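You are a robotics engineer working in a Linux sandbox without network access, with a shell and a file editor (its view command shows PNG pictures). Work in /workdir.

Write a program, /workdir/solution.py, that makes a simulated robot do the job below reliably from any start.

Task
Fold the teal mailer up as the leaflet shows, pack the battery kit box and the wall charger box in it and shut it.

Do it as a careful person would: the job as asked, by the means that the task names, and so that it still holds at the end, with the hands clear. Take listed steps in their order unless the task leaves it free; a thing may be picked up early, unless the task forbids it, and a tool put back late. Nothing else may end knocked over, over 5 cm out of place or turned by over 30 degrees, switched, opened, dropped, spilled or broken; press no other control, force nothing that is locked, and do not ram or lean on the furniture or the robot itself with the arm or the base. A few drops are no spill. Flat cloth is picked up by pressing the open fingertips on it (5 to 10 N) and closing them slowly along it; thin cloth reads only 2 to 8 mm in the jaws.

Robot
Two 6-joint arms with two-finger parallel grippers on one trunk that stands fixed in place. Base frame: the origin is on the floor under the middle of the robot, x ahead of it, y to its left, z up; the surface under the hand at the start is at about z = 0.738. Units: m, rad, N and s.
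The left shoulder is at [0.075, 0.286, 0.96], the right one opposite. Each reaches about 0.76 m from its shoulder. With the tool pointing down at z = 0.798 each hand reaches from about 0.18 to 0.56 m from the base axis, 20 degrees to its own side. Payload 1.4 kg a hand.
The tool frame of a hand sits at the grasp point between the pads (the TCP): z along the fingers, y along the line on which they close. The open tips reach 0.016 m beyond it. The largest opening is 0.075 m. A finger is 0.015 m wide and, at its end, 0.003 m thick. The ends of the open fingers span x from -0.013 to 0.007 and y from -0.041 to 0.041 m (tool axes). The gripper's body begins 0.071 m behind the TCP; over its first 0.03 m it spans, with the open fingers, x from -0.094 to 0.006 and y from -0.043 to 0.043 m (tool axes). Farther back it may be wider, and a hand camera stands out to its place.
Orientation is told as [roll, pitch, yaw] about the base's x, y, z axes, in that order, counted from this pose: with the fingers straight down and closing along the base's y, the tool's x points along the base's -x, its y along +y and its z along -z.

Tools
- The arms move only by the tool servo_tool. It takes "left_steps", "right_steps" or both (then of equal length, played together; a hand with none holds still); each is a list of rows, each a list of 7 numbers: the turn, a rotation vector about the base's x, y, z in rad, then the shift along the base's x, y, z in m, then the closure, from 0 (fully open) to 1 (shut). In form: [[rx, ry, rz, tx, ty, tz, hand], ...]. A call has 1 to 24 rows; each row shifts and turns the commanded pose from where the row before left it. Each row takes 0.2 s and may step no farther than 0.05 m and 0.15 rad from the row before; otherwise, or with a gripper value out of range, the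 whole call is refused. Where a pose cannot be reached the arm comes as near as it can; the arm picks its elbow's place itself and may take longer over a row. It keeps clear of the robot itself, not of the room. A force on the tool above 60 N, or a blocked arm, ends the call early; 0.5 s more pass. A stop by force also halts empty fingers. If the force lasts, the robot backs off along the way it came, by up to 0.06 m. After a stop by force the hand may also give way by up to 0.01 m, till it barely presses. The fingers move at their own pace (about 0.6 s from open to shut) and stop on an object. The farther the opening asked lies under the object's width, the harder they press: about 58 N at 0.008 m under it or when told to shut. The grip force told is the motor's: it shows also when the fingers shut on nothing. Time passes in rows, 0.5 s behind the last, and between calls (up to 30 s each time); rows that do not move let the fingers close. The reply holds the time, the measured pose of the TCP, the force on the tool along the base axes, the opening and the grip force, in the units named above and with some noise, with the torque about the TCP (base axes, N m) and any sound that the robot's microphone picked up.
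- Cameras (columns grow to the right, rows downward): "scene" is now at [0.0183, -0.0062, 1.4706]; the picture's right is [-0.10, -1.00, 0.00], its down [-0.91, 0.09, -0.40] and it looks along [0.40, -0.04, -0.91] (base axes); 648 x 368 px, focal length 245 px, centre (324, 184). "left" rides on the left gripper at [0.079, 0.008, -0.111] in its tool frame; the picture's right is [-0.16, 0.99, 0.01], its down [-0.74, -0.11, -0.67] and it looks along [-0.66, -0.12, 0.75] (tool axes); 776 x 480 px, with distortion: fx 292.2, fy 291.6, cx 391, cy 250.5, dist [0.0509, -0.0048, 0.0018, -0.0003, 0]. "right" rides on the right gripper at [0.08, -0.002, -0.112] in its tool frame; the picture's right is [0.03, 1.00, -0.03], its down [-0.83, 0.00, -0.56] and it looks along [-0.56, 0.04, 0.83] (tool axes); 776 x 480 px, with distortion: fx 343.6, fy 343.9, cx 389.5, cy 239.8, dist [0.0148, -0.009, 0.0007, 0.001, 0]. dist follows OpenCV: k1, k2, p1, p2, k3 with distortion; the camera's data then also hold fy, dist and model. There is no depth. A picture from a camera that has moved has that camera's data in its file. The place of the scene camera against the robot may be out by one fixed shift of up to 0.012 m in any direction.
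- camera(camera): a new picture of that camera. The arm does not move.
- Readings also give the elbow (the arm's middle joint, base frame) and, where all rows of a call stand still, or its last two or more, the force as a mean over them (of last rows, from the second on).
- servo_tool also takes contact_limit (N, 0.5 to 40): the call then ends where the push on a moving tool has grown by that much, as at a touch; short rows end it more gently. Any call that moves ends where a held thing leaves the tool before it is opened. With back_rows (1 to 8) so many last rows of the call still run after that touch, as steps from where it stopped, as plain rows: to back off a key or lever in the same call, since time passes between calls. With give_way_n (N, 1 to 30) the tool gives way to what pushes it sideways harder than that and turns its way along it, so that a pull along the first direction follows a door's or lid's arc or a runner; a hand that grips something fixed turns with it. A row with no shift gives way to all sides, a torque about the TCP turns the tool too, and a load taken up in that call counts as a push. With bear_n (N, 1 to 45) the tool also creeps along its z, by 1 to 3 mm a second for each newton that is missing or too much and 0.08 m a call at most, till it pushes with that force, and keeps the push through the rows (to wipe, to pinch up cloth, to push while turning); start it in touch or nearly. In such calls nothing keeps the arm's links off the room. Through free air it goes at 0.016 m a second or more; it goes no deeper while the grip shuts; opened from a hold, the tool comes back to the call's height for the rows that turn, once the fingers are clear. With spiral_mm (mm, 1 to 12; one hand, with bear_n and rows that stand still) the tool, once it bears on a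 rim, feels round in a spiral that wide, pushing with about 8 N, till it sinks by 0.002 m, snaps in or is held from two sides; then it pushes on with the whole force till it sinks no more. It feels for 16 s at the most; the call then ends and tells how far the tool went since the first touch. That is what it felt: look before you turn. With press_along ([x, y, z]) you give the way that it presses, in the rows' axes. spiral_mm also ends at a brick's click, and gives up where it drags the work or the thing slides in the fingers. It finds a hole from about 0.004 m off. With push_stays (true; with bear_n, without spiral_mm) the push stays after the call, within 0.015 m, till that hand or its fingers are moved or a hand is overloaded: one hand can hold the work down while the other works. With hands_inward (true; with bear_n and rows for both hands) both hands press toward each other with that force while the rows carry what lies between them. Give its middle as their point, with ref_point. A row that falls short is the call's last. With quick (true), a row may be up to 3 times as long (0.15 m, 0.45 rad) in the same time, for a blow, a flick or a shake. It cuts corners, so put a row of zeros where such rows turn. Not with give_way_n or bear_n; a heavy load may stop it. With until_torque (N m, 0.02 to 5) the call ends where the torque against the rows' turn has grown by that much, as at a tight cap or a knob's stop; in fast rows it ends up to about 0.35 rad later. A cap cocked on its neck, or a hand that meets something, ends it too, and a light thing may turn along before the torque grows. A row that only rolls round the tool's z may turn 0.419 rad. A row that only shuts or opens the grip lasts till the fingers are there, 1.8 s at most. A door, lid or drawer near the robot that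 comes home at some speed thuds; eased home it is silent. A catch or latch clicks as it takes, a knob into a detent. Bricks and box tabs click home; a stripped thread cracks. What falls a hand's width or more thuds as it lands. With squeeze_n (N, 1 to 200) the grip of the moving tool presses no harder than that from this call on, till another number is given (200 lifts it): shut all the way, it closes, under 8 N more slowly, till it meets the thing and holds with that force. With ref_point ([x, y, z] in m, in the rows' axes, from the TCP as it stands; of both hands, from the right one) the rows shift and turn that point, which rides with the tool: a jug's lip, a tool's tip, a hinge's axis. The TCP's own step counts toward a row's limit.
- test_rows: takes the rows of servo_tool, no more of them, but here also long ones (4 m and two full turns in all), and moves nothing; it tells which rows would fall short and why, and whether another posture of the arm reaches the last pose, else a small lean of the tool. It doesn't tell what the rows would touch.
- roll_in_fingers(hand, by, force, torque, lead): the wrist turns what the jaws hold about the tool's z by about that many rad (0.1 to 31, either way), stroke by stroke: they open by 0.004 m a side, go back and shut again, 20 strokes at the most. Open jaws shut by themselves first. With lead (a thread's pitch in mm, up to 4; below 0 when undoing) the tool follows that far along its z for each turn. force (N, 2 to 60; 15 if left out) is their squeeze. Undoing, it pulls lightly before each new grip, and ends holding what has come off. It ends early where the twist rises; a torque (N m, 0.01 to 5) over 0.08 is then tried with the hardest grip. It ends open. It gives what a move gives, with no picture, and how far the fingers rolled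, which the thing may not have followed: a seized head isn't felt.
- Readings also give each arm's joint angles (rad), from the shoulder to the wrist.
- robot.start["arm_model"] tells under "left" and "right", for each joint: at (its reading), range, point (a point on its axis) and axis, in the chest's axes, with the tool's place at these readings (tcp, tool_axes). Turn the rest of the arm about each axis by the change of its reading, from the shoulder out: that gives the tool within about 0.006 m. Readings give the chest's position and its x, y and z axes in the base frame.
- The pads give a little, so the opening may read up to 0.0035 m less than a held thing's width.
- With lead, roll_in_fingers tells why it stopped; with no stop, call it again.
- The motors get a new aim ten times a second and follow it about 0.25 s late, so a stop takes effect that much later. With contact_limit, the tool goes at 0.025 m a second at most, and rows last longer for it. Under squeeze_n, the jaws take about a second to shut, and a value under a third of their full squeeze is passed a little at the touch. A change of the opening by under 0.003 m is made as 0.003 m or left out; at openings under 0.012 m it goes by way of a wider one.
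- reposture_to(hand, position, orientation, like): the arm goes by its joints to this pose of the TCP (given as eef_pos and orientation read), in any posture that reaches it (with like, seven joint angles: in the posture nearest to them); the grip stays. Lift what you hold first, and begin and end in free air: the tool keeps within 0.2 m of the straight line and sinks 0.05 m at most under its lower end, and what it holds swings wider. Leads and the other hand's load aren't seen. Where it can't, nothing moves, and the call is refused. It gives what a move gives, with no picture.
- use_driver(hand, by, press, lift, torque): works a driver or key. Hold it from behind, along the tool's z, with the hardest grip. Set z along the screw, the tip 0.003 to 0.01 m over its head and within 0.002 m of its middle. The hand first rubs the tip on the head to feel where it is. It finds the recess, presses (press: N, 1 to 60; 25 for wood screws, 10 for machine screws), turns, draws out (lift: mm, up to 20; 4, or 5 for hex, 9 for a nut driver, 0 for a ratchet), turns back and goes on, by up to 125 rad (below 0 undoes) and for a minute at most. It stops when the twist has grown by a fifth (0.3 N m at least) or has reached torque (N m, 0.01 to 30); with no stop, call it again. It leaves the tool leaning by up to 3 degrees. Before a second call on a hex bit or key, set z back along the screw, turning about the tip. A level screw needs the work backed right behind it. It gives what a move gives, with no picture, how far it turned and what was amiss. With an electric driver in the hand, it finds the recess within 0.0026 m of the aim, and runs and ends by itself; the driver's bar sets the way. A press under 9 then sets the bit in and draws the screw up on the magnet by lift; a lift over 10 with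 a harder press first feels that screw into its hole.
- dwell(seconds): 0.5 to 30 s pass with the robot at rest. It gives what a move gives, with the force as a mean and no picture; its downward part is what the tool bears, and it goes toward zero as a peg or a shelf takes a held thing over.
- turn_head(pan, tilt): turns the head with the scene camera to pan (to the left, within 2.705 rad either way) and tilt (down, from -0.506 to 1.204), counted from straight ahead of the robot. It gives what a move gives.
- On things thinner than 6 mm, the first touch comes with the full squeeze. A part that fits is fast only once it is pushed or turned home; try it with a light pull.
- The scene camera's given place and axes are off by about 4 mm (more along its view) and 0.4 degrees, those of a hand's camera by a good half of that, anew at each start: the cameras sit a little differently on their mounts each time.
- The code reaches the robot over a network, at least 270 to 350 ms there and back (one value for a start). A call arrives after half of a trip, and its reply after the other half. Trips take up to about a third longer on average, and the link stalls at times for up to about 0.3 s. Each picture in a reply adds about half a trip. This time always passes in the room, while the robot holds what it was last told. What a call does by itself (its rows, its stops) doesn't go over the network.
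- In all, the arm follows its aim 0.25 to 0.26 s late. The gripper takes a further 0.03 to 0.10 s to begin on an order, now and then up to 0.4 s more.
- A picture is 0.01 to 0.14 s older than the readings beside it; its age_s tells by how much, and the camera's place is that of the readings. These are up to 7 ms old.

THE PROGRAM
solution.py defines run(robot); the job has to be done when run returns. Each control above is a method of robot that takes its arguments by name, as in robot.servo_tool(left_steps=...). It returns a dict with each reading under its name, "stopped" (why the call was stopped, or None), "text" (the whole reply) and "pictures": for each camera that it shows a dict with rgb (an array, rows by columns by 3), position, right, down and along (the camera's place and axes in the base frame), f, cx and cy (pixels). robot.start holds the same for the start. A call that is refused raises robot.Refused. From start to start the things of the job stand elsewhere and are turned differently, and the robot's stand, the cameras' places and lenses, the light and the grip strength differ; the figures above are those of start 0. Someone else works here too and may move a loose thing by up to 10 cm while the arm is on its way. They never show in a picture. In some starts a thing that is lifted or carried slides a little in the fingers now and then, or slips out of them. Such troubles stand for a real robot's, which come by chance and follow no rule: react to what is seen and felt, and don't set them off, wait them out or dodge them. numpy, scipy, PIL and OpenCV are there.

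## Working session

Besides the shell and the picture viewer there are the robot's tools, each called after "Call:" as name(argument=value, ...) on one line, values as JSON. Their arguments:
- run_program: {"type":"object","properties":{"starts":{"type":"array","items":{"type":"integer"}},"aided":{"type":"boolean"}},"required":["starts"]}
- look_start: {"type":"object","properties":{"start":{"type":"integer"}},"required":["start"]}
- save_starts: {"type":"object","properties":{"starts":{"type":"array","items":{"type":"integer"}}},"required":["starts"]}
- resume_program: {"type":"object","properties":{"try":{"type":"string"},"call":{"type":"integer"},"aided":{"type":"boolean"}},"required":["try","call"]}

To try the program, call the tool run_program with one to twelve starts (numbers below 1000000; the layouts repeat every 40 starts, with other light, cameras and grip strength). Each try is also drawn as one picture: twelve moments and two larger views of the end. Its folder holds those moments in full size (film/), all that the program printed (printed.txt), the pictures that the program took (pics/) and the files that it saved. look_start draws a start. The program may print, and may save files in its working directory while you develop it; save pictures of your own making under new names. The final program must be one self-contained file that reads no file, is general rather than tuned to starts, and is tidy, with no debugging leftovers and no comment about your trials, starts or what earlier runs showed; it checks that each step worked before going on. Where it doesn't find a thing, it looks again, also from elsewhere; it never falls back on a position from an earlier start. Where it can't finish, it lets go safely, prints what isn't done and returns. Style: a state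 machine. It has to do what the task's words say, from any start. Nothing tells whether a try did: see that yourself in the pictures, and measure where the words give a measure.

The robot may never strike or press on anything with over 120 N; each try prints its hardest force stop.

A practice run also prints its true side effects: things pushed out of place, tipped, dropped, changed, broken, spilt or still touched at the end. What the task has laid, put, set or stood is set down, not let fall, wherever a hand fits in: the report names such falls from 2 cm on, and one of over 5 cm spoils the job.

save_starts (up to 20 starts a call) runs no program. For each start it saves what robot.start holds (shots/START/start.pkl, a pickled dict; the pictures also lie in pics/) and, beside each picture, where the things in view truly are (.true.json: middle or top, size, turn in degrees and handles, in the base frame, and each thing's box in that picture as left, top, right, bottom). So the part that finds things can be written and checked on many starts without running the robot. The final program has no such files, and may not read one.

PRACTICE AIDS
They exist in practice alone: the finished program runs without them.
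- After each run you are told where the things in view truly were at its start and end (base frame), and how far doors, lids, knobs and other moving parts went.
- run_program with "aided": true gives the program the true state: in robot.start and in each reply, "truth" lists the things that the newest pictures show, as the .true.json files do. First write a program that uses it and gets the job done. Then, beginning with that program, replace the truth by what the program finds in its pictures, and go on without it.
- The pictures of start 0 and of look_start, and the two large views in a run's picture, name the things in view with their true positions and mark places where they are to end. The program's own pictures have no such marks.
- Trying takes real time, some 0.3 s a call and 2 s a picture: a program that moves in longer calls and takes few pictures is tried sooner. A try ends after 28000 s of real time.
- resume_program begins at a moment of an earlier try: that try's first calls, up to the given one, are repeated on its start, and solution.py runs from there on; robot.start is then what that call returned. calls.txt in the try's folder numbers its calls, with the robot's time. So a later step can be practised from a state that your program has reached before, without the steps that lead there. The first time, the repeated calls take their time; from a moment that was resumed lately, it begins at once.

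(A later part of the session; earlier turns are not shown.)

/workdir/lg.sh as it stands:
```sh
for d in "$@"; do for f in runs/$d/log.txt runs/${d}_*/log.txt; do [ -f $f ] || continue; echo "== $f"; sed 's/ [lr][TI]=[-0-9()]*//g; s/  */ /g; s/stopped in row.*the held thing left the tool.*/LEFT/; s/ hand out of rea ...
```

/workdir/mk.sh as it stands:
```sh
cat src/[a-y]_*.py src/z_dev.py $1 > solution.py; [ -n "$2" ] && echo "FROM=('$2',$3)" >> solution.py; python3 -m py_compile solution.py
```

```bash
cd /workdir && cat src/h_folds.py | head -300
```

```text
# ---------------------------------------------------------------- motions of one hand
# Each is told for the right hand, in the mailer's axes, in mm, degrees and N, and is mirrored for the left.

SPRING_BACK = (10, 55, 95, 138, 180), (0, 20, 46, 75, 105)
SPRUNG_SIDE = 50, 40, 67
MISSED_TUCK = {"lid": 76, "flap": 42}


def kept(angle):
    """The angle that a fresh crease springs back to."""
    return np.interp(angle, *SPRING_BACK)


def bend_for(angle):
    return np.interp(angle, *SPRING_BACK[::-1])


def tips_at(m, hand, point, heading, tilt, roll, offset=0.0):
    mirror = -SIDE[hand]
    return pose(point, m.level @ attitude(mirror * heading, tilt, mirror * roll)) @ pose([0, mirror * offset * MM, 0])


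def against(m, panel, face, tips, opening=0.0, also=(), finger=0):
    """The pose shifted along a panel's normal until the fingers just touch its inner (1) or outer (-1) face."""
    balls = fingers(opening)
    balls = carry(tips, balls[balls[:, 1] * finger >= 0])
    beyond, height = (a[[NAMES.index(name) for name in (panel, *also)]] for a in m.locate(balls[:, :3]))
    depth = (balls[:, 3] + HALF_CARD - face * height - 3 * beyond).max()
    return pose(m.vector(panel, 0, 0, face * depth)) @ tips


def astride(m, hand, first, second, tilt, **changes):
    """A stop with each fingertip on the outside of a panel; first and second give the panel and the spot on it."""
    a, b = (m.point(panel, x, SIDE[hand] * y, -1.5) for panel, x, y in (first, second))
    x, y, z = m.level.T @ (a - b) * [1, -SIDE[hand], 1] / MM
    opening = np.sqrt(x * x + y * y + z * z)
    tips = tips_at(m, hand, (a + b) / 2, np.arctan2(-x, y) / DEG, tilt, np.arcsin(z / opening) / DEG)
    for panel, finger in ((first[0], -SIDE[hand]), (second[0], SIDE[hand])) * 2:
        tips = against(m, panel, -1, tips, opening, finger=finger)
    return replace(Stop(tips, opening, mailer=m, touch=(first[0], second[0]), speed=0.05), **changes)


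def look_at(m, target, distance, heading, pick, hand):
    """Point the hand's camera at a point, so that it shows beyond the fingertips. The heading is the robot's."""
    turn = attitude(-SIDE[hand] * pick(heading, 30), pick(20, 15))
    eye = target - pick(distance, 80) * MM * (turn @ rotv(-pick(20, 5) * DEG * EY) @ EZ)
    return [Stop(pose(eye, turn) @ pose([-0.08, 0, 0.127]), mailer=m)]


def watch(m, pick, hand):
    return look_at(m, m.point("base", 30, 0, 40), 400, 80, pick, hand)


SURVEY = ((0.39, 0.06, 0.19, 40, 0), (0.32, 0.21, 0.10, 55, 15), (0.51, 0.21, 0.11, 100, -10), (0.49, 0.06, 0.13, 10, 20),
          (0.41, -0.04, 0.10, 95, -20), (0.32, -0.01, 0.10, 45, 0), (0.38, 0.10, 0.09, -20, 0), (0.38, 0.35, 0.15, 80, 0))


def survey(m, x, y, z, heading, roll, pick, hand):
    """One of the poses, spread over the working space, from which the hand's camera sees much of the flat blank."""
    point = x, np.clip(m.place[1, 3], -0.15, 0.15) + SIDE[hand] * pick(y, 0.04), m.place[2, 3] + z
    return [Stop(pose(point, attitude(-SIDE[hand] * pick(heading, 20), pick(8, 35), -SIDE[hand] * pick(roll, 15))), mailer=m)]


def hold_down(m, hand, panel, x, y, turn, opening=0.0, force=18.0):
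    """Press a panel onto the table; a base that is tipped up is led down."""
    def stop(now):
        tips = tips_at(m, hand, now.point(panel, x, SIDE[hand] * y), *turn)
        return Stop(against(now, panel, 1, tips, opening), opening, mailer=now, touch=(panel, "table"), speed=0.05)

    tilts = [m.tilt] if panel == "back" else np.linspace(0, m.tilt, int(1.8 + m.tilt / 15))[::-1]
    down = [stop(m.lying(tilt)) for tilt in tilts]
    return [down[0].shifted(0.035 * EZ), *down, replace(down[-1], force=-force * EZ)]


def hold_back(m, pick, hand, aside=(60, 40)):
    return hold_down(m.tipped(m.angles["back"]), hand, "back", pick(106, 8), pick(*aside),
                     (pick(90, 40), pick(-15, 35), pick(5, 25)), force=28)


def hold_back_middle(m, pick, hand):
    return hold_back(m, pick, hand, (35, 55))


def hold_base(m, pick, hand):
    return hold_down(m, hand, "base", pick(5, 20), pick(0, 60), (pick(60, 60), pick(25, 20), pick(-20, 25)))


def hold_outer(m, pick, hand):
    return hold_down(m, hand, hand + " outer", pick(20, 25), pick(124, 9), (pick(85, 50), pick(36, 12), pick(-5, 25)), force=28)


def hold_inside(m, pick, hand):
    return hold_down(m, hand, "base", pick(-12, 25), pick(35, 30), (pick(45, 60), pick(26, 20), pick(12, 30)))


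def hold_side(m, pick, hand):
    return hold_down(m, hand, hand + " inner", pick(0, 15), pick(200, 10), (pick(85, 30), pick(35, 12), 0), WIDE, 28)


def hold_corner(diagonal, m, pick, hand):
    """Set the fingertips on the table in the corner between an ear and a side wall; two opposite corners cage the blank."""
    heading, tilt = pick(30, 110), pick(5, 22)

    def stop(room, height=0.0, **changes):
        point = m.point("base", diagonal * SIDE[hand] * (67 + room), SIDE[hand] * (166 + room), height - 1.5 + 0.1 * abs(tilt))
        return Stop(tips_at(m, hand, point, heading, tilt, 0), mailer=m, touch=(*side_parts(hand), "table"), speed=0.05, **changes)

    return [stop(15, 40), stop(15, 12, exact=True), stop(15, force=-2 * EZ), stop(5, force=-2.5 * EZ)]


def hold_front(m, pick, hand):
    """Pinch the front wall from above. As the pads set it more upright, the base slides back under them."""
    y, tilt, upright = SIDE[hand] * pick(45, 20), pick(15, 30), pick(max(m.angles["front"], 62), 24)

    def stop(angle, opening, **changes):
        now = m.bent({"front": angle})
        now = Mailer(pose((m.point("front", -128, y) - now.point("front", -128, y)) * [1, 1, 0]) @ m.place, now.angles)
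        tips = tips_at(m, hand, now.point("front", -128, y), 90, tilt, upright - 90) @ pose(0.009 * EZ)
        return Stop(tips, opening, mailer=now, touch=("front",), speed=0.06, **changes)

    around = stop(m.angles["front"], 50)
    return [around.shifted(0.05 * EZ), around.shifted(0.025 * EZ), around, stop(upright, 0, pause=2)]


def drag(hold, way, pick, hand):
    """Slide the mailer through a list of its poses."""
    *down, held = hold(way[0], pick, hand)
    held.force = np.multiply(held.force, not held.clasp)
    moves = [now.place @ inv(way[0].place) for now in way]
    spots = [apply(move, held.pose[:3, 3]) for move in moves]
    pulls = [held.force - 0.6 * held.force[2] * unit(b - a) for a, b in zip(spots, spots[1:])]

    def moved(stop, move, **changes):
        return replace(stop, pose=move @ stop.pose, mailer=Mailer(move @ stop.mailer.place, stop.mailer.angles), pause=0, **changes)

    return [*down, held, *(moved(held, move, force=pull) for move, pull in zip(moves[1:], pulls)),
            *(moved(stop, moves[-1]) for stop in (held, *down[::-1]))]


def lift_edge(bend, panel, edge, hinge, heading, finger, resistance, hard, goal, pick, hand):
    """Press one pad against the edge of a lying panel and lift it by friction, so that its crease keeps an angle.

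    Only the very end of the pad gets hold, and only if it stands nearly upright and its lower corner leads."""
    m, tilt = bend(0), pick(11, 12)
    axle = m.point("base", *hinge, -1)
    span = m.point(panel, *edge, -1) - axle
    radius, out = np.linalg.norm(span), unit(span)

    def stop(angle, inward=0.0, upward=0.0, opening=59.0, speed=0.05, **changes):
        ray, lift = (np.cos(a * DEG) * out + np.sin(a * DEG) * EZ for a in (angle, angle + 90))
        tips = tips_at(m, hand, axle + radius * ray + 0.1 * tilt * MM * EZ, heading, tilt, 5 * finger, 29.5 * finger)
        return Stop(tips, opening, upward * lift - inward * ray, bend(angle), (panel, "front", "base", "table"), speed=speed, **changes)

    down, rest = stop(0, opening=WIDE), kept(goal - 4)
    return [down.shifted(0.03 * EZ), down.shifted(0.01 * EZ, exact=True), down.shifted(0.001 * EZ), stop(0, 0, -2),
            stop(0, hard, -3, pause=1), stop(0.2 / radius, hard, 1, speed=0.02),
            stop(0.7 / radius, hard, 0.6 * resistance, speed=0.03, then="check_hold"),
            *(stop(angle, hard, resistance) for angle in np.linspace(1.3 / radius, goal, 3)),
            stop((goal + rest) / 2, 0.4 * hard, 0.4 * resistance), stop(rest), stop(rest).shifted(0.012 * out), stop(rest).shifted(0.02 * out + 0.03 * EZ)]


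def lift_ear(m, pick, hand):
    """Leave a front ear slightly bent, so that the pad gets a deeper hold at its root."""
    ear, x, side = hand + " front ear", pick(-94, 12), SIDE[hand]
    return lift_edge(lambda a: m.bent({ear: a}), ear, (x, side * 166.4), (x, side * 105), -14, 1, 1, 6, 55, pick, hand)


def lift_front(m, pick, hand):
    panel, x, y = (hand + " front ear", -132, 118) if m.angles[hand + " front ear"] > 6 else ("front", -135.5, pick(40, 45))
    return lift_edge(m.tipped, panel, (x, SIDE[hand] * y), (66.4, SIDE[hand] * y), pick(109, 7), -1, 2, 7, 35, pick, hand)


def raise_front(m, pick, hand):
    """Swing the base up about the back wall's crease; then pinch the front wall and keep it upright while the base comes down."""
    y, swing, tilt, rolls = SIDE[hand] * pick(55, 28), pick(74, 8), pick(15, 25), (pick(-20, 16), pick(-15, 25))
    start = m.angles["back"]

    def stop(now, lean, opening=0.0, aside=0.0, **changes):
        tips = tips_at(m, hand, now.point("front", -135.5, y), 90, tilt, lean, aside) @ pose(0.016 * EZ)
        tips[2, 3] = max(tips[2, 3], m.hinge[2] + 0.005)
        return Stop(tips, opening, mailer=now, touch=("front", "table"), speed=0.06, **changes)

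    def pushed(angle, lift=0.0):
        now = m.tipped(angle).bent({"front": m.angles["front"] + 3.5 * lift})
        force = now.vector("base", lift / np.tan((angle + 15) * DEG), 0, lift)
        return stop(now, np.interp(angle, [25, 70], rolls), 46, -24, force=force)

    def pinched(back, front, tipped=None, **changes):
        now = m.bent({"back": back, "front": front}).lying(back if tipped is None else tipped)
        return stop(now, now.tilt + front - 90, held=tipped is None, **changes)

    before, back = pushed(start).shifted(-0.012 * m.level[:, 0]), kept(swing)
    sprung = stop(m.bent({"back": back, "front": kept(95)}).lying(), -12, 44, held=False)
    return [before.shifted(0.035 * EZ), replace(before, then="steady"), pushed(start),
            *(pushed(angle, np.interp(angle, [start, bend_for(start)], [0.7, 1.9])) for angle in np.linspace(start + 4, swing, 6)),
            pushed(64, 1.4), pinched(62, 5, pause=2, then="check_pinch"), pinched(50, 35), pinched(back + 5, 55),
            pinched(back, 75, 17), pinched(back, 95, 0, force=-2 * EZ), sprung, sprung.shifted(0.07 * EZ)]


def push_over(m, crease, panel, knots, goal, moment, hand, leave, flex={}, rest=None):
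    """Lead a panel round a crease to the goal with shut fingers, and let it spring back.

    Each knot gives an angle, the spot on the panel and the hand's turn there. The hand comes and goes by the
    shift leave, in the panel's axes. Other creases flex meanwhile by the angles given."""
    start = m.angles[crease]
    rest = rest or max(start, kept(goal))
    angles, *columns = np.array(knots, float).T

    def stop(angle, load=0.0):
        now = m.bent({crease: angle} | {name: m.angles[name] + by(angle) * load for name, by in flex.items()})
        x, y, *turn = (np.interp(angle, angles, column) for column in columns)
        y *= SIDE[hand]
        tips = against(now, panel, -1, tips_at(m, hand, now.point(panel, x, y), *turn),
                       also=[name for name in flex if PANELS[name].parent == panel])
        lever = (np.r_[x, y, 0] * MM - PANELS[crease].crease) @ PANELS[crease].out
        return Stop(tips, 0, now.vector(panel, 0, 0, load * moment / lever), now, (panel, *flex))

    def off(at):
        near = at.shifted(at.mailer.vector(panel, 0, 0, -0.008))
        return [near, near.shifted(at.mailer.vector(panel, leave[0], SIDE[hand] * leave[1], 0) * MM, touch=())]

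    there = [stop(angle, np.interp(angle, [start, bend_for(start) + 1, bend_for(start) + 12], [0, 0.4, 1]))
             for angle in (*np.linspace(start, goal - 8, 4 + int((goal - start) / 30)), goal)]
    there[-1].exact = True
    back = [stop(angle) for angle in np.linspace(goal, rest - 8, 4)[1:]]
    away = off(back[-1])
    away[-1].mailer = m.bent({crease: rest})
    return off(there[0])[::-1] + there + back + away


def crease_front(m, pick, hand, goal=151):
    y, heading, tilt = pick(-35, 12), pick(90, 30), pick(20, 20)
    knots = (45, -120, y, heading, tilt, pick(-23, 20)), (150, -114, y, heading, tilt, pick(-20, 15))
    return push_over(m, "front", "front", knots, goal, 0.28, hand, (-35, 0))


def stand_front(m, pick, hand):
    spot = -118, pick(-20, 30), pick(90, 30), pick(20, 20), pick(-22, 20)
    return push_over(m, "front", "front", [(0, *spot)], 95, 0.08, hand, (-35, 0), rest=87)


def raise_back(m, pick, hand):
    knots = ((20, pick(203, 20), pick(134, 5), pick(3, 30), pick(22, 25), pick(62, 12)),
             (80, pick(182, 10), pick(116, 12), pick(10, 30), pick(8, 25), pick(68, 15)))
    return push_over(m, "back", hand + " wing", knots, 100, 0.35, hand, (0, 60),
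                     {"lid": lambda a: 6, hand + " wing": lambda a: 6})


def crease_back(m, pick, hand, goal=150):
    """Push on the wing at first, where there is room, and in the end on the wall itself, so that the lid stays straight."""
    first = pick(186, 6), pick(120, 6)
    knots = ((44, *first, pick(12, 30), pick(18, 25), pick(66, 12)), (85, *first, pick(18, 30), pick(12, 25), pick(62, 20)),
             (128, pick(132, 2), pick(82, 4), pick(15, 40), pick(0, 25), pick(40, 25)))
    return push_over(m, "back", "lid", knots, goal, 0.36, hand, (0, 60),
                     {"lid": lambda a: 4, hand + " wing": lambda a: 2, hand + " back ear": lambda a: 0})


def stand_back(m, pick, hand):
    spot = pick(195, 25), pick(125, 12), pick(12, 30), pick(10, 25), pick(62, 20)
    return push_over(m, "back", hand + " wing", [(0, *spot)], 93, 0.1, hand, (0, 60),
                     {"lid": lambda a: 2, hand + " wing": lambda a: 2}, 87)


def twist_front_ear(m, pick, hand, goal=158):
    """Take the ear from above and turn it in; the hand keeps the limp wall in place."""
    ear, tilt, first = hand + " front ear", pick(0, 15), max(m.angles[hand + " front ear"], pick(15, 15))

    def stop(angle, opening, wall=84.0, facing=None, **changes):
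        now = m.bent({ear: angle, "front": wall})
        turn = rotv((wall - 90) * DEG * EY) @ attitude(SIDE[hand] * (90 - (facing or angle)), tilt)
        tips = pose(now.point(ear, -111, SIDE[hand] * 146), m.level @ turn)
        return Stop(tips, opening, mailer=now, touch=(ear, "front"), **changes)

    around, sprung = stop(m.angles[ear], 40, m.angles["front"], first), stop(92, 36)
    return [around.shifted(0.035 * EZ, exact=True), around, replace(around, opening=0, pause=2),
            *(stop(angle, 0) for angle in np.linspace(first, goal, 7)[:-1]), stop(goal, 0, pause=4),
            stop(125, 0), stop(92, 0), sprung, sprung.shifted(0.035 * EZ, mailer=m.bent({ear: kept(goal)}))]


def crease_back_ear(m, pick, hand, goal=155):
    """The hand keeps outside the wing until it is in front of it. The limp wall is first drawn upright and then pushed back."""
    turns = (0, -2, 8, 59), (45, -15, 17, 62), (88, -15, 47, 17), (150, 52, 27, -42)
    knots = [(angle, 109, 152, pick(heading, 25), pick(tilt, 10), pick(roll, 12)) for angle, heading, tilt, roll in turns]
    return push_over(m, hand + " back ear", hand + " back ear", knots, goal, 0.04, hand, (pick(15, 20), 28),
                     {"back": lambda a: np.interp(a, [60, 90, 150], [82, 78, 68]) - m.angles["back"]})


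def lift_side(m, pick, hand):
    outer, top, inner = side_parts(hand)[:3]
    x, side = pick(0, 8), SIDE[hand]
    return lift_edge(lambda a: m.bent({outer: 0, top: 0.4 * a, inner: 0.6 * a}), inner, (x, side * 250), (x, side * 181),
                     -14, 1, 2.8, 8.4, 54, pick, hand)


def pull_side(m, pick, hand):
    """Take an inner wall that stands up by itself and draw the outer wall off the table with it."""
    outer, top, inner = side_parts(hand)[:3]
    up, crest, over = (m.angles[name] for name in (outer, top, inner))
```

```bash
cd /workdir && cat src/e_rig.py; cat exp/w2.py; cat st.sh
```

```text
# ---------------------------------------------------------------- the robot as a whole

class Trouble(Exception):
    """A step did not work out."""


def attitude(heading, tilt=0.0, roll=0.0):
    """A hand's turn, in degrees: its body lies towards the heading from its tips; tilt swings the tips that way."""
    return rotv(heading * DEG * EZ) @ rotv(roll * DEG * EX) @ rotv(-tilt * DEG * EY) @ TOOL_DOWN


@dataclass
class Stop:
    """A pose of the fingertips on a path, the opening (mm) and push (N) there, and what the mailer does then.

    The fingers may touch and clasp what is named. The push acts at a point told from the fingertips."""
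    pose: np.ndarray
    opening: float = 0.0
    force: tuple = (0.0, 0.0, 0.0)
    mailer: Mailer = None
    touch: tuple = ()
    clasp: tuple = ()
    speed: float = 0.08
    pause: int = 0
    exact: bool = False
    then: str = None
    held: bool = True
    at: tuple = (0.0, 0.0, 0.0)

    def shifted(self, by, **changes):
        return replace(self, pose=pose(by) @ self.pose, **changes)

    def rows_from(self, last):
        shift, turn = gap(last.pose, self.pose)
        return 1 + int(max(np.linalg.norm(shift) / (0.2 * self.speed), np.linalg.norm(turn) / min(0.1, 1.5 * self.speed),
                           np.linalg.norm(np.subtract(self.force, last.force)) / min(4, 80 * self.speed),
                           abs(self.opening - last.opening) / 8 * (self.speed < 0.07)))


class Rig:
    """Moves the fingertips to true poses and takes pictures."""

    def __init__(self, robot):
        self.robot = robot
        self.arms = {hand: Arm(robot.start, hand) for hand in HANDS}
        self.scene_fix = np.eye(4)
        self.clicks = 0

    def call(self, name, **arguments):
        try:
            reply = getattr(self.robot, name)(**arguments)
        except self.robot.Refused as refusal:
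            raise Trouble(f"a call was refused: {refusal}") from refusal
        for arm in self.arms.values():
            arm.take(reply)
        self.clicks += sum(line.count("click") for line in reply["text"].split("\n") if line.startswith("heard"))
        return reply

    def look(self, name):
        view = View(name, self.robot.camera(camera=name)["pictures"][name])
        if name == "scene":
            view.pose = view.pose @ self.scene_fix
        else:
            arm = self.arms[name]
            arm.q = arm.solve_read(view.pose @ inv(arm.mount), arm.q)
            view.pose = arm.true_camera(arm.q, arm.way)
            doubt = np.interp(len(arm.sightings), [0, 1, 5, 7], [6, 3.5, 2.5, 1])
            view.cov = np.diag(np.repeat([0.003, 0.012], 3) * doubt) ** 2
        for hand, arm in self.arms.items():
            balls = arm.balls(arm.q, arm.width / MM)
            view.hide(np.vstack([balls[:2 * len(FINGER) + 25], balls[-6:]]) if hand == name else balls)
        return view

    def send(self, aims, **options):
        """Send one call's worth of aims. Gives how many are done, and why the call was cut short if it was."""
        rows, passed, ends = {hand: [] for hand in aims}, {hand: [] for hand in aims}, [0]
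        count = len(next(iter(aims.values())))
        for k in range(int(np.ceil(count / np.ceil(count / 22)))):
            gaps = {hand: gap(self.arms[hand].aim, aims[hand][k][0]) for hand in aims}
            pieces = 1 + int(max(max(np.linalg.norm(shift) / 0.048, np.linalg.norm(turn) / 0.145)
                                 for shift, turn in gaps.values()))
            if k and ends[-1] + pieces > 24:
                break
            ends.append(ends[-1] + pieces)
            for hand, (shift, turn) in gaps.items():
                arm, (aim, opening) = self.arms[hand], aims[hand][k]
                rows[hand] += [np.r_[turn / pieces, shift / pieces, np.clip(1 - opening / WIDE, 0, 1)].tolist()] * pieces
                passed[hand] += [blend(arm.aim, aim, (piece + 1) / pieces) for piece in range(pieces)]
                arm.aim = aim
        reply = self.call("servo_tool", **{hand + "_steps": rows[hand] for hand in aims}, **options)
        why = reply["stopped"] or next((line for line in reply["text"].split("\n") if "out of reach" in line), None)
        if not why:
            return len(ends) - 1, None
        row = re.search(r"row (\d+)", why)
        row = np.clip(int(row[1]) if row else 1, 1, ends[-1])
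        for hand, arm in self.arms.items():
            if reply["stopped"] or hand + " hand out of reach" in reply["text"]:
                arm.aim, arm.aim_known = read_pose(reply, hand), False
            elif hand in aims:
                arm.aim, arm.aim_known = passed[hand][row - 1], False
        return int(np.searchsorted(ends, row)) - 1, why

    def play(self, aims, **options):
        """Go through lists of aims. Card that slips from the fingers, or a row a little short, is no reason to stop."""
        hitches, carrying = 0, any(self.arms[hand].cargo for hand in aims)
        while any(aims.values()):
            done, why = self.send(aims, **options)
            if why:
                hitches += 1
                short = re.search(r"short by ([\d.]+) m", why)
                done += hitches * bool(short)
                if hitches > 8 or not (float(short[1]) < 0.05 if short else "left the tool" in why and not carrying):
                    raise Trouble(why)
            aims = {hand: rest[done:] for hand, rest in aims.items()}

    def fix_aim(self, hand):
        """After a call that was cut short, tell the robot the hand's aim anew."""
        arm = self.arms[hand]
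        turn = Rotation.from_matrix(arm.aim[:3, :3] @ TOOL_DOWN).as_euler("xyz")
        if arm.aim_known and np.linalg.norm(gap(arm.tip, arm.goal)[0]) < 0.01:
            return
        with suppress(Trouble):
            self.call("reposture_to", hand=hand, position=arm.aim[:3, 3].tolist(), orientation=turn.tolist(),
                      like=np.insert(arm.aim_q, 2, 0).tolist())
            arm.aim_known = True

    def move(self, paths, **options):
        """Lead the fingertips along straight lines through stops; the hands pass their k-th stops together."""
        arms = {hand: self.arms[hand] for hand in paths}
        last = {hand: Stop(arm.goal, arm.opening, arm.push) for hand, arm in arms.items()}
        rows, first = {hand: [] for hand in paths}, {hand: arm.opening for hand, arm in arms.items()}
        for stops in zip(*paths.values()):
            stops = dict(zip(paths, stops))
            count = max(stops[hand].rows_from(last[hand]) for hand in paths)
            for hand, arm in arms.items():
                a, b = last[hand], stops[hand]
                arm.push_at = b.at
                for u in np.arange(1, count + 1) / count:
                    arm.push = (1 - u) * np.asarray(a.force) + u * np.asarray(b.force)
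                    arm.opening = (1 - u) * a.opening + u * b.opening
                    rows[hand].append(arm.row_to(arm.solve(blend(a.pose, b.pose, u), arm.goal_q)[0]))
                rows[hand] += [arm.row_to(arm.goal_q)] * max(stop.pause for stop in stops.values())
            last = stops
        if any(opening != first[hand] for hand in paths for _, opening in rows[hand]):
            # The fingers answer about a row sooner than the arm.
            for hand in paths:
                aims, openings = zip(*rows[hand])
                rows[hand] = list(zip(aims + aims[-1:], (first[hand],) + openings))
        self.play(rows, **options)

    def settle(self, hands, within=0.0012, tries=3):
        """Trim the aims until the fingertips rest where they should."""
        for _ in range(tries):
            rows = {}
            for hand in hands:
                arm = self.arms[hand]
                if np.linalg.norm(gap(arm.tip, arm.goal)[0]) > within:
                    goal = arm.goal_q
                    short = goal - arm.q
                    arm.trim += 0.8 * short * (short * arm.way > 0)
                    arm.trim += 0.5 * short * (short * arm.way <= 0)
                    arm.goal_q = goal - short * (np.abs(short) > 0.002)
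                    rows[hand] = [arm.row_to(goal)]
            if not rows:
                return
            self.play(rows)

    def arrive(self, hand):
        self.settle([hand], tries=1)
        shift = gap(self.arms[hand].tip, self.arms[hand].goal)[0]
        if np.linalg.norm(shift) > 0.009 and self.arms[hand].force @ unit(shift) < -4:
            raise Trouble("something is in the way of the fingers")
        self.settle([hand], tries=2)

    def steady(self, hand, stop):
        self.settle([hand], 0.002)

    def check_hold(self, hand, stop):
        if np.linalg.norm(gap(self.arms[hand].tip, stop.pose)[0]) > 0.022:
            raise Trouble("the finger has slipped off the card")

    def check_pinch(self, hand, stop):
        if self.arms[hand].width < 0.0008:
            raise Trouble("the fingers have missed the card")

    def press_on(self, hand, within=0.0012, tries=5):
        """Push harder until the fingertips have got as far as they should against what resists them."""
        arm = self.arms[hand]
        way = unit(arm.push)
        for _ in range(tries):
            short = gap(arm.tip, arm.goal)[0] @ way
            if short < within:
                return
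            stiffness = 1 / (way @ arm.compliance() @ way)
            self.move({hand: [Stop(arm.goal, arm.opening, arm.push + min(3.0, 0.3 + stiffness * short) * way)]})

    def slide(self, paths):
        """Drag what the hands hold along these stops, and pull harder at the end until it has come all the way."""
        arms = {hand: self.arms[hand] for hand in paths}
        offsets = {hand: gap(arm.tip, arm.goal)[0] for hand, arm in arms.items()}
        self.move(paths)
        for _ in range(4):
            shorts = {hand: (gap(arm.tip, arm.goal)[0] - offsets[hand]) * [1, 1, 0] for hand, arm in arms.items()}
            if max(map(np.linalg.norm, shorts.values())) < 0.004:
                return
            self.move({hand: [Stop(arm.goal, arm.opening, arm.push + np.clip(200 * shorts[hand], -1.5, 1.5), pause=1)]
                       for hand, arm in arms.items()})

    def ratchet(self, hand, stop):
        """Squeeze again and again until the doubled wall is as thin as it should be."""
        arm, stop = self.arms[hand], replace(stop, speed=0.08)
        for _ in range(8):
            if arm.width > 0.0105:
                self.move({hand: [replace(stop, opening=arm.width / MM + 7, pause=1), stop]})
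        if arm.width < 0.005:
            raise Trouble("the side wall has slipped from the fingers")

    def press_home(self, hand, stop):
        """Press as hard as the robot allows, with the fingers loose and rocked against the wall by turns, until the tabs click."""
        arm = self.arms[hand]
        for rock in (-4, 2, -5, 4, -3, 5, -4):
            more = np.clip(49 + 4 * (rock < 0) - np.linalg.norm(arm.force), -4, min(8, 64 - np.linalg.norm(arm.push)))
            rocked = pose(stop.at, rotv(SIDE[hand] * rock * DEG * stop.pose[0, :3])) @ pose(np.negative(stop.at))
            self.move({hand: [replace(stop, pose=stop.pose @ rocked, opening=stop.opening + 4 * (rock < 0),
                                      force=arm.push + more * unit(arm.push))]})
            if self.clicks and rock > 0:
                return

    def relax(self, holder=None):
        """Let the arms rest where they are and open the fingers; only a hand that holds the mailer down goes on doing so."""
        for hand, arm in self.arms.items():
            arm.push, arm.trim, arm.goal_q = -10.0 * (hand == holder) * EZ, np.zeros(6), arm.q
            if not arm.cargo and arm.width > 0.001 and hand != holder:
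                arm.opening = np.clip(arm.width / MM + 12, 44, WIDE)
        self.play({hand: [arm.row_to(arm.q)] * 3 for hand, arm in self.arms.items()}, squeeze_n=200)

    def open_to(self, hand, opening, **options):
        if opening != self.arms[hand].opening:
            self.arms[hand].opening = opening
            self.play({hand: [(self.arms[hand].aim, opening)]}, **options)

    def swing(self, routes):
        """Go by the joints through these lists of joint angles, all hands in the same time."""
        ways, lengths = {}, {}
        for hand, route in routes.items():
            arm = self.arms[hand]
            knots = [arm.goal_q, *route]
            ways[hand] = np.vstack([knots[0]] + [np.linspace(a, b, 9)[1:] for a, b in zip(knots, knots[1:])])
            poses = [arm.chain(q)[0] for q in ways[hand]]
            lengths[hand] = np.cumsum([0] + [max(np.linalg.norm(shift) / 0.04, np.linalg.norm(turn) / 0.13, 1e-6)
                                             for shift, turn in map(gap, poses, poses[1:])])
        sizes = np.r_[0.3, np.ones(int(max(length[-1] for length in lengths.values()))), 0.5, 0.2, 0.06]
        rows = {}
        for hand, length in lengths.items():
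            arm, rows[hand] = self.arms[hand], []
            for u in np.cumsum(sizes) / sizes.sum() * length[-1]:
                arm.trim *= 0.7
                rows[hand].append(arm.row_to(np.array([np.interp(u, length, joint) for joint in ways[hand].T])))
        self.play(rows)
        for hand in routes:
            self.arms[hand].learn_lag()
MOST=1; STEP=True; WATCH=(501,900,'scene'); UNTIL=lambda job: job.rig.robot.n>503
for d in runs/$1*; do (grep " true" $d/log.txt | sed 's/^ *//'; cat $d/moves.txt) | sort -n -s -k1,1 | sed "s/ q[0-9.]*//g; s/|$2 [^|]*//" | awk '/true/{ $1="";$2=""; printf "%s", $0; next}{printf "\n%s",$0}END{print ""}' | grep '|'; done
```

```bash
cd /workdir && sed -n 300,390p src/h_folds.py; sh lg.sh 135_start47 | tail -n 22 | cut -c1-260
```

```text
    up, crest, over = (m.angles[name] for name in (outer, top, inner))
    return twist(m, hand, inner, (pick(0, 25), 232), m.bent({outer: 0, top: 0, inner: 90}), (0, pick(20, 25), 0),
                 [{outer: angle, top: share * crest, inner: share * over}
                  for angle, share in ((up, 1), (45, 0.5), (65, 0.25), (86, 0), (65, 0.2), (45, 0.4))])


def side_parts(side):
    return [f"{side} {name}" for name in ("outer", "top", "inner", "front ear", "back ear")]


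def latch(m, hand, x, tilt):
    """Squeeze the doubled wall shut; then one fingertip keeps its foot in place while the palm presses the tabs home."""
    def stop(z, opening, force=0.0, roll=0.0, **changes):
        tips = tips_at(m, hand, m.point("base", x, SIDE[hand] * (105 - 0.5 * roll), z), 0, tilt, roll)
        return Stop(tips, opening, force * m.vector("base", 0.15, 0, -1), m, (*side_parts(hand), "base", "table", "front"),
                    side_parts(hand), speed=0.05, at=(0.008, 0, -0.087), **changes)

    return [stop(12, 20, 3), stop(12, 0, 3, pause=3, then="ratchet"), stop(13, 12.5, pause=2), stop(7, 12.5, 3, -5),
            stop(6, 12.5, 40, -5, pause=4, then="press_home"), stop(13, 16), stop(14, 44), stop(95, 44)]


def fold_side(m, pick, hand):
    """Stand the side up with shut fingers near its top; then one finger rolls the inner wall over while the other backs the outer."""
    outer, top, inner = side_parts(hand)[:3]
    side, x, first, last, lean = SIDE[hand], pick(12, 8), pick(18, 25), pick(34, 2), pick(55, 8)
    touch = (outer, top, inner, hand + " front ear", hand + " back ear", "table")

    def shape(up, over):
        return m.bent({outer: up, top: (crest := np.interp(over, [0, 45, 90, 145, 180], [0, 20, 55, 78, 85])), inner: over - crest})

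    def pushed(up, over, y, force, opening=0.0, roll=lean, **changes):
        now = shape(up, over)
        tips = tips_at(m, hand, now.point(inner, x, side * y), 0, np.interp(up, [0, 90], [first, last]), roll, -opening / 2)
        tips = against(now, inner, -1, tips, opening)
        tips[2, 3] = max(tips[2, 3], m.place[2, 3] + 0.002)
        return Stop(tips, opening, now.vector(inner, 0, 0, force), now, touch, speed=0.06, **changes)

    def pinched(over, back, front, up=90, **changes):
        now = shape(up, over)
        a, b = now.point(outer, x, side * back, np.interp(over, [115, 145], [-4.5, -1.5])), now.point(inner, x, side * front, -1.5)
        tips = tips_at(m, hand, (a + b) / 2, 0, last, np.arcsin(unit(b - a)[2]) / DEG)
        return Stop(tips, np.linalg.norm(b - a) / MM, -3 * EZ, now, touch, speed=0.05, **changes)

    up, over = m.angles[outer], m.angles[top] + m.angles[inner]
    if over > 60:
        around = pinched(over, 140, 225, up)
        around.force, around.opening = (0, 0, 0), min(around.opening + 10, WIDE)
        begin = [around.shifted(-back * around.pose[:3, 2], exact=back == 0.015) for back in (0.05, 0.015, 0)]
        begin.append(pinched(max(over - 10, 95), 138, 227, (up + 86) / 2))
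    else:
        under = pushed(up, over, 238, 0, exact=True)
        under.pose[2, 3] = max(m.place[2, 3] + 0.0015, under.pose[2, 3] - 0.01)
        before = under.shifted(m.vector("base", 0, side * 0.026, 0))
        begin = [before.shifted(0.03 * EZ, exact=False), before, under, pushed(0, 44, 228, 1),
                 pushed(0, 56, 201, 2), *(pushed(angle, 52, 201, 2.5) for angle in (20, 42, 64)),
                 pushed(83, 50, 202, 2.5, 0, 50), pushed(85, 52, 213, 2, 38, 50),
                 pushed(87, 62, 227, 2, 70, 48, then="check_hold"), pushed(89, 80, 227, 2, 70, 42)]
    return [*begin, pinched(105, 135, 230, 86), pinched(125, 131, 235, 86), pinched(140, 127, 240, 88),
            pinched(150, 123, 244, pause=1), *latch(shape(90, 180), hand, x, last)]


def hold_wall(m, pick, hand):
    """Pinch the finished side wall and press it onto the table."""
    tips = tips_at(m, hand, m.point("base", pick(-30, 18), SIDE[hand] * 105, pick(42, 10)), 0, pick(25, 25), 0)
    around = Stop(tips, 32, mailer=m, touch=side_parts(hand))
    shut = replace(around, opening=4, clasp=around.touch)
    return [around.shifted(0.05 * EZ), around, shut, replace(shut, force=-12 * EZ)]


def lean_lid(m, pick, hand):
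    """Push back a lid that hangs over the box."""
    x, y, turn = pick(240, 15), SIDE[hand] * pick(60, 30), (pick(90, 40), pick(30, 25), pick(-35, 20))

    def stop(lid, force=0.0):
        now = m.bent({"lid": lid})
        tips = against(now, "lid", 1, tips_at(m, hand, now.point("lid", x, y), *turn), also=["flap"])
        return Stop(tips, 0, now.vector("lid", 0, 0, -force), now, ("lid", "flap"))

    first, last, off = stop(m.angles["lid"]), stop(-5), m.vector("base", -0.02, 0, 0)
    return [first.shifted(off), first, stop(-8, 1), stop(-20, 2), last, last.shifted(off)]


def twist(m, hand, panel, spot, upright, turn, states):
    """Pinch a panel at a spot, lead it through the states and let go. The turn is the hand's in the upright state."""
    spot = spot[0], SIDE[hand] * spot[1]
    hold = inv(upright.frames[panel]) @ tips_at(m, hand, upright.point(panel, *spot), *turn)
    shut = [Stop(now.frames[panel] @ hold, 0, mailer=now, touch=(panel,)) for now in map(m.bent, states)]
    around = shut[0].shifted(m.point(panel, *spot) - shut[0].pose[:3, 3], opening=40, mailer=m)
    end = replace(shut[-1], opening=36)
    farthest = max(shut, key=lambda stop: stop.mailer.angles[panel])
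    farthest.pause = 4
315 PLAN twist_front_ear l[0,15] r[0,200,85,35] > 0.91 lFE=84
333 PLAN crease_back_ear r[-2,8,59,-15,17,62,-15,47,17,52,27,-42,15] l[0,200,85,35] > 0.92 rBE=81
348 PLAN twist_front_ear r[-2,21] l[0,200,85,35] > 0.90 rFE=85
366 PLAN lift_side l[0,11] r[-12,35,45,26,12] > 0.93
382 PLAN lift_side r[0,11] l[-12,35,45,26,12] > 0.91
399 PLAN stand_back l[172,137,21,28,45] r[-12,31,13,35,7] > 0.89 B=85
411 PLAN fold_side l[5,15,36,57] r[-15,35,32,30,5]
 [425] heard: click, click > 0.84 @434,131/-1.6 F=88 lBE=79(90) lO=87
436 PLAN lean_lid r[240,71,87,37,-41] l[-31,42,29] > 0.79 lid=-3
449 PLAN lift_side r[-7,22] l[-13,34,39,25,5] > 0.80
465 PLAN fold_side r[12,17,34,54]M3@15 l[-14,34,38,24,4] B3@20
!! sides: the finger has slipped off the card > 0.86 @439,132/1.1 rBE=85 rO=47 > 0.80
491 PLAN fold_side r[12,17,34,55] l[-14,34,39,25,4] B3@20
!! sides: the finger has slipped off the card > 0.85 @440,134/2.6 > 0.78
518 PLAN fold_side r[12,17,34,55] l[-14,34,39,25,5] B3@20
!! sides: the finger has slipped off the card > 0.85 @447,139/8.4 > 0.80
540 PLAN drag l[-30,42,25] > 0.76 @423,131/-0.7
554 PLAN fold_side r[12,16,34,56] l[-13,35,44,26,3] B3@20
!! sides: the finger has slipped off the card > 0.83 @428,134/2.9 > 0.73
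581 PLAN fold_side r[12,16,34,55] l[-13,33,41,26,4] B4@20
!! sides: the finger has slipped off the card > 0.83 @432,136/6.2 > 0.72
END clear 605 real 1669 cpu 229
```

```bash
cd /workdir && ls runs/135_start47/ck_* | tr '\n' ' ' | sed 's/runs\/135_start47\///g'; echo; ls runs | tail -n 3; echo "MOST=1; STEP=True; WATCH=(476,900,'scene'); UNTIL=lambda job: job.rig.robot.n>520" > exp/w2.py; sh mk.sh exp/w2.py 135_start47 465; cat src/z_dev.py | cut -c1-200 | head -110
```

```text
ck_0039_.pkl ck_0068_.pkl ck_0099_.pkl ck_0115_.pkl ck_0133_.pkl ck_0151_.pkl ck_0169_.pkl ck_0183_.pkl ck_0195_.pkl ck_0211_.pkl ck_0230_.pkl ck_0247_.pkl ck_0262_.pkl ck_0275_.pkl ck_0287_.pkl ck_0300_.pkl ck_0315_.pkl ck_0333_.pkl ck_0348_.pkl ck_0366_.pkl ck_0382_.pkl ck_0399_.pkl ck_0411_.pkl ck_0436_.pkl ck_0449_.pkl ck_0465_.pkl ck_0478_.pkl ck_0491_.pkl ck_0505_.pkl ck_0518_.pkl ck_0527_.pkl ck_0540_.pkl ck_0554_.pkl ck_0568_.pkl ck_0581_.pkl ck_0592_.pkl ck_0605_.pkl 
135_start60
135_start66
135_start79

import pickle, time, os, traceback, glob, hashlib
np.set_printoptions(precision=1, suppress=True, linewidth=200)
TRUE={n:'teal mailer '+{'front':'front wall','back':'back wall','flap':'tuck flap'}.get(n,n.replace('wing','lid wing').replace('outer','outer wall').replace('inner','inner wall').replace('top','wall t
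SHORT={n:{'lid':'lid','flap':'flap'}.get(n,''.join(w[0] if w in HANDS else w[0].upper() for w in n.split())) for n in TRUE}
def log(*a,end='\n'):
    with open('log.txt','a') as f: f.write(' '.join(map(str,a))+end)
def key_of(r): return hashlib.md5(repr([r.get(k) for k in ('left_eef_pos','right_eef_pos','left_joint angles','right_joint angles','left_force')]).encode()).hexdigest()[:8]
class Spy:
    def __init__(s, robot, n=0):
        s.r=robot; s.n=n; s.start=robot.start; s.Refused=robot.Refused; s.truth={}; s.note(robot.start); s.last=robot.start; s.t=0
    def note(s, r):
        for t in r.get('truth') or []: s.truth[t['name']]=t; t['n']=s.n
        s.t=r.get('time_s',0)
    def __getattr__(s, name):
        f=getattr(s.r,name)
        def g(**k):
            s.n+=1; r=f(**k); s.last=r
            if name=='camera': s.note(r)
            for l in r['text'].split('\n'):
                if not any(l.startswith(p) for p in ('left_','right_','time_s','chest','head pan','left joints','right joints','taken','stops so far')): log('   [%d] %s'%(s.n,l[:110]))
            return r
        return g
def plain(o):
    if isinstance(o,Spy): return None
    if isinstance(o,Counter): return o
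    if isinstance(o,dict): return {k:plain(v) for k,v in o.items()}
    if isinstance(o,list): return [plain(v) for v in o]
    if isinstance(o,View): return ('__view__',o.name,dict(rgb=o.rgb,f=o.focal[0],fy=o.focal[1],cx=o.centre[0]+.5,cy=o.centre[1]+.5,dist=o.dist,position=o.pose[:3,3],right=o.pose[:3,0],down=o.pose[:3,1
    if type(o).__name__ in ('Job','Rig','Arm','Planner','Mailer','Carton','Table'): return ('__obj__',type(o).__name__,plain(o.__dict__))
    return o
def rich(o):
    if isinstance(o,Counter): return o
    if isinstance(o,dict): return {k:rich(v) for k,v in o.items()}
    if isinstance(o,list): return [rich(v) for v in o]
    if isinstance(o,tuple) and o and isinstance(o[0],str):
        if o[0]=='__obj__':
            c=globals()[o[1]]; x=c.__new__(c); x.__dict__.update(rich(o[2])); return Mailer(x.place,x.angles) if c is Mailer else x
        if o[0]=='__view__':
            v=View(o[1],o[2]); v.cov=o[3]; v.free=np.unpackbits(o[4])[:v.free.size].reshape(v.free.shape); return v
    return o
def load(path,robot=None):
    n,st=pickle.load(open(path,'rb')); job=rich(st)
    job.arms=job.planner.arms=job.rig.arms; job.things=job.planner.things
    job.rig.robot=Spy(robot,n) if robot else None
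    job.__dict__.setdefault('clicked',set()); job.__dict__.setdefault('holder',None); job.__dict__.setdefault('filled',False); job.__dict__.setdefault('leeway',0.005)
    if job.table and not isinstance(job.table.__dict__.get('snags'),dict): job.table.snags={True:Counter(),False:Counter()}
    return job
def ck(run,n=9999): return load([f for f in sorted(glob.glob('/workdir/runs/%s/ck_*.pkl'%(run+'*'*(len(run)==3)))) if int(f[-9:-5])<=n][-1])
def fm(v,k=1000,p=0): return ','.join('%.*f'%(p,x*k) for x in v)
def told(paths): return ' '.join("%s%s%s"%(p.hand[0], str(np.round(p.values).astype(int).tolist()).replace(' ',''), " ".join("%s%d@%d" % (n, l.max() / MM, l.argmax()) for n, l in zip("RMTDO", p.lacks.
def hook(cls,name):
    def deco(f):
        old=getattr(cls,name); setattr(cls,name,lambda *a,**k:f(old,*a,**k))
    return deco
def instrument(job):
    S=job.rig.robot; G=globals(); G['print']=log; tr=track_mailer
    def track(views,states):
        t0=time.process_time(); seen=tr(views,states); before,expected=states[0],states[-1]; m=seen.mailer; T={n:S.truth[t]['now'] for n,t in TRUE.items() if t in S.truth and S.truth[t]['n']>S.n-3}
        pickle.dump(plain(dict(views=views,states=list(states),true=T)),open('sight_%04d.pkl'%S.n,'wb'))
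        log(' %d saw %.2f'%(S.n,seen.share()),'@%s/%.1f'%(fm(m.place[:2,3]),m.heading/DEG) if np.linalg.norm((spot_of(m)-spot_of(before))*[1,1,.1])>.003 else '','tilt%.1f'%(np.arccos(m.place[2,2])/DEG
            *['%s=%.0f%s'%(SHORT[n],a,'(%.0f)'%T[n] if abs(T.get(n,a)-a)>3 else '') for n,a in m.angles.items() if abs(a-before.angles[n])>4 or abs(a-expected.angles[n])>8 or abs(T.get(n,a)-a)>6],'%.0
        return seen
    G['track_mailer']=track
    @hook(Worker,'plan')
    def _(old,s,*c,**k):
        t=time.process_time(); name=next(iter(c[0].values())).func.__name__; lim=k.pop('limit',None); p=old(s,*c,limit=9,**k); l=s.planner.lacks_of(p); b=l[-len(p[0].stops):]
        if name not in ('watch','look_at','shift_carton') or l.max()>0.004: log('%d PLAN'%S.n,name,told(p),'B%d@%d'%(b.max()/MM,b.argmax()) if b.max()>.003 else '','%.0fs'%(time.process_time()-t))
        if l.max()>(lim or old.__kwdefaults__['limit']): raise Cramped("there is no room for a motion")
        return p
    @hook(Rig,'move')
    def _(old,s,paths,**k):
        if STEP and WATCH[0]<=S.n<WATCH[1] and len(next(iter(paths.values())))>1:
            for i in range(len(next(iter(paths.values())))): s.move({h:p[i:i+1] for h,p in paths.items()},**k)
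            return
        try: old(s,paths,**k)
        finally:
            B=inv(job.mailer.lying().place)
            with open('moves.txt','a') as f: f.write('%d'%S.n+''.join(' |%s %s e%s F%s p%s w%.1f q%.2f'%(h[0],fm((B@a.tip)[:3,3]),fm(B[:3,:3]@gap(a.goal,a.tip)[0],p=1),fm(B[:3,:3]@a.force,1),fm(B[:3,:
        if WATCH[0]<=S.n<WATCH[1]:
            for c in WATCH[2:]: s.look(c)
            t=S.truth.get('teal mailer back wall'); log('   %d true'%S.n,'@%s/%.0f'%(fm(t['pivot']),np.arctan2(t['axis'][0],-t['axis'][1])/DEG) if t and t['n']>S.n-3 else '',*['%s=%.0f'%(SHORT[n],S.tr
    @hook(Worker,'spot_cartons')
    def _(old,s,*a):
        was=dict(s.things); r=old(s,*a)
        for c in s.cartons:
            if c.name not in was or np.linalg.norm(gap(c.place,was[c.name].place)[0])>0.006 or abs(np.sin(c.heading-was[c.name].heading))>0.1: log('  box',c.name[0],fm(c.place[:2,3]),'%.0f'%(c.heading
        return r
    @hook(Arm,'calibrate')
    def _(old,s,*a): s.fit=old(s,*a)
    @hook(Worker,'calibrate')
    def _(old,s):
        old(s); log('cal',*[np.round(a.fit,1) for a in s.arms.values()])
WATCH=(0,0); UNTIL=lambda job:False; SETUP=lambda job:None
def run(robot):
    if robot.start.get('time_s',9)>1:
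        f=glob.glob('/workdir/runs/%s/ck_%04d*.pkl'%FROM) or glob.glob('/workdir/runs/%s*/ck_%04d*.pkl'%FROM)
        job=load(f[-1],robot); log('resumed',f[-1])
    else: job=Job(Spy(robot))
    instrument(job); S=job.rig.robot; saved=S.n; t0=time.time(); r0=job.tries['recovering']
    try:
        SETUP(job)
        while job.state!='done' and not UNTIL(job) and job.tries['recovering']<r0+MOST:
            job.step()
            if S.n>saved:
                saved=S.n; pickle.dump((S.n,plain(job)),open('ck_%04d_.pkl'%S.n,'wb'))
    except Exception: log(traceback.format_exc()[-900:])
    log('END',job.state,S.n,'real %.0f cpu %.0f'%(time.time()-t0,time.process_time()))
MOST=4; STEP=False
```

Call:
resume_program(try="135_start47", call=465, aided=true)

```text
start 47: the program ran to its end; ended at 1174 s after 28 calls; force stops 0; side effects: none; picture: runs/136_start47/film.png
truly, at the start (base frame, m): teal mailer middle [0.438, 0.148, 0.75], turned -71.0 degrees; battery kit box middle [0.616, -0.101, 0.757], turned 77.0 degrees; teal mailer inside top [0.442, 0.149, 0.751], turned -71.0 degrees; wall charger box middle [0.403, -0.141, 0.761], turned -179.0 degrees; teal mailer left front ear middle [0.3, 0.243, 0.75], turned to -0.0 degrees (shut 90.0, open 0.0); teal mailer front wall middle [0.343, 0.115, 0.75], turned to 0.0 degrees (shut 90.0, open 0.0); teal mailer left outer wall middle [0.392, 0.283, 0.75], turned to 0.0 degrees (shut 90.0, open 0.0); teal mailer left wall top middle [0.38, 0.319, 0.75], turned to 0.0 degrees (shut 90.0, open 0.0); teal mailer right front ear middle [0.387, -0.012, 0.75], turned to -0.0 degrees (shut 90.0, open 0.0); teal mailer left inner wall middle [0.368, 0.354, 0.75], turned to 0.0 degrees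 (shut 90.0, open 0.0); teal mailer left back ear middle [0.489, 0.308, 0.75], turned to 0.0 degrees (shut 90.0, open 0.0); teal mailer back wall middle [0.534, 0.181, 0.75], turned to -0.0 degrees (shut 90.0, open 0.0); teal mailer right inner wall middle [0.509, -0.059, 0.75], turned to 0.0 degrees (shut 90.0, open 0.0); camera module middle [0.485, -0.263, 0.765], turned -91.0 degrees; teal mailer right wall top middle [0.497, -0.023, 0.75], turned to 0.0 degrees (shut 90.0, open 0.0); teal mailer right outer wall middle [0.484, 0.012, 0.75], turned to 0.0 degrees (shut 90.0, open 0.0)
truly, at the end (base frame, m): teal mailer middle [0.435, 0.136, 0.75], turned -90.0 degrees; battery kit box middle [0.302, -0.235, 0.757], turned -60.0 degrees; teal mailer inside top [0.439, 0.136, 0.751], turned -90.0 degrees; wall charger box middle [0.398, -0.32, 0.761], turned 91.0 degrees; teal mailer left lid wing middle [0.509, 0.259, 0.885], turned to 1.4 degrees (shut 90.0, open 0.0); teal mailer right lid wing middle [0.509, 0.013, 0.885], turned to 1.3 degrees (shut 90.0, open 0.0); teal mailer tuck flap middle [0.517, 0.136, 0.979], turned to -0.0 degrees (shut 90.0, open 0.0); teal mailer right inner wall middle [0.435, -0.018, 0.841], turned to 36.4 degrees (shut 90.0, open 0.0); teal mailer left wall top middle [0.435, 0.241, 0.819], turned to 92.5 degrees (shut 90.0, open 0.0); teal mailer lid middle [0.51, 0.136, 0.884], turned to -2.4 degrees (shut 90.0, open 0.0); teal mailer right wall top middle [0.435, -0.02, 0.804], turned to 11.9 degrees (shut 90.0, open 0.0); teal mailer left outer wall middle [0.435, 0.245, 0.785], turned to 89.6 degrees (shut 90.0, open 0.0); teal mailer left inner wall middle [0.435, 0.238, 0.785], turned to 86.9 degrees (shut 90.0, open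 0.0); teal mailer left front ear middle [0.398, 0.241, 0.784], turned to 89.6 degrees (shut 90.0, open 0.0); teal mailer left back ear middle [0.473, 0.241, 0.784], turned to 89.6 degrees (shut 90.0, open 0.0); teal mailer right front ear middle [0.397, 0.029, 0.784], turned to 85.1 degrees (shut 90.0, open 0.0)
truly, parts that move: teal mailer left front ear turns from 90 (shut) to 0 (open) degrees: -0 at the start, -9.2 to 157.6 on the way, 89.6 at the end; teal mailer front wall turns from 90 (shut) to 0 (open) degrees: 0 at the start, 0 to 141.8 on the way, 87.9 at the end; teal mailer left outer wall turns from 90 (shut) to 0 (open) degrees: 0 at the start, -4.4 to 92.4 on the way, 89.6 at the end; teal mailer left wall top turns from 90 (shut) to 0 (open) degrees: 0 at the start, -0.4 to 94.9 on the way, 92.5 at the end; teal mailer right front ear turns from 90 (shut) to 0 (open) degrees: -0 at the start, -8.9 to 158.2 on the way, 85.1 at the end; teal mailer left inner wall turns from 90 (shut) to 0 (open) degrees: 0 at the start, 0 to 119.6 on the way, 86.9 at the end; teal mailer left back ear turns from 90 (shut) to 0 (open) degrees: 0 at the start, -9.1 to 152.1 on the way, 89.6 at the end; teal mailer back wall turns from 90 (shut) to 0 (open) degrees: -0 at the start, -0 to 142.1 on the way, 87.8 at the end
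```

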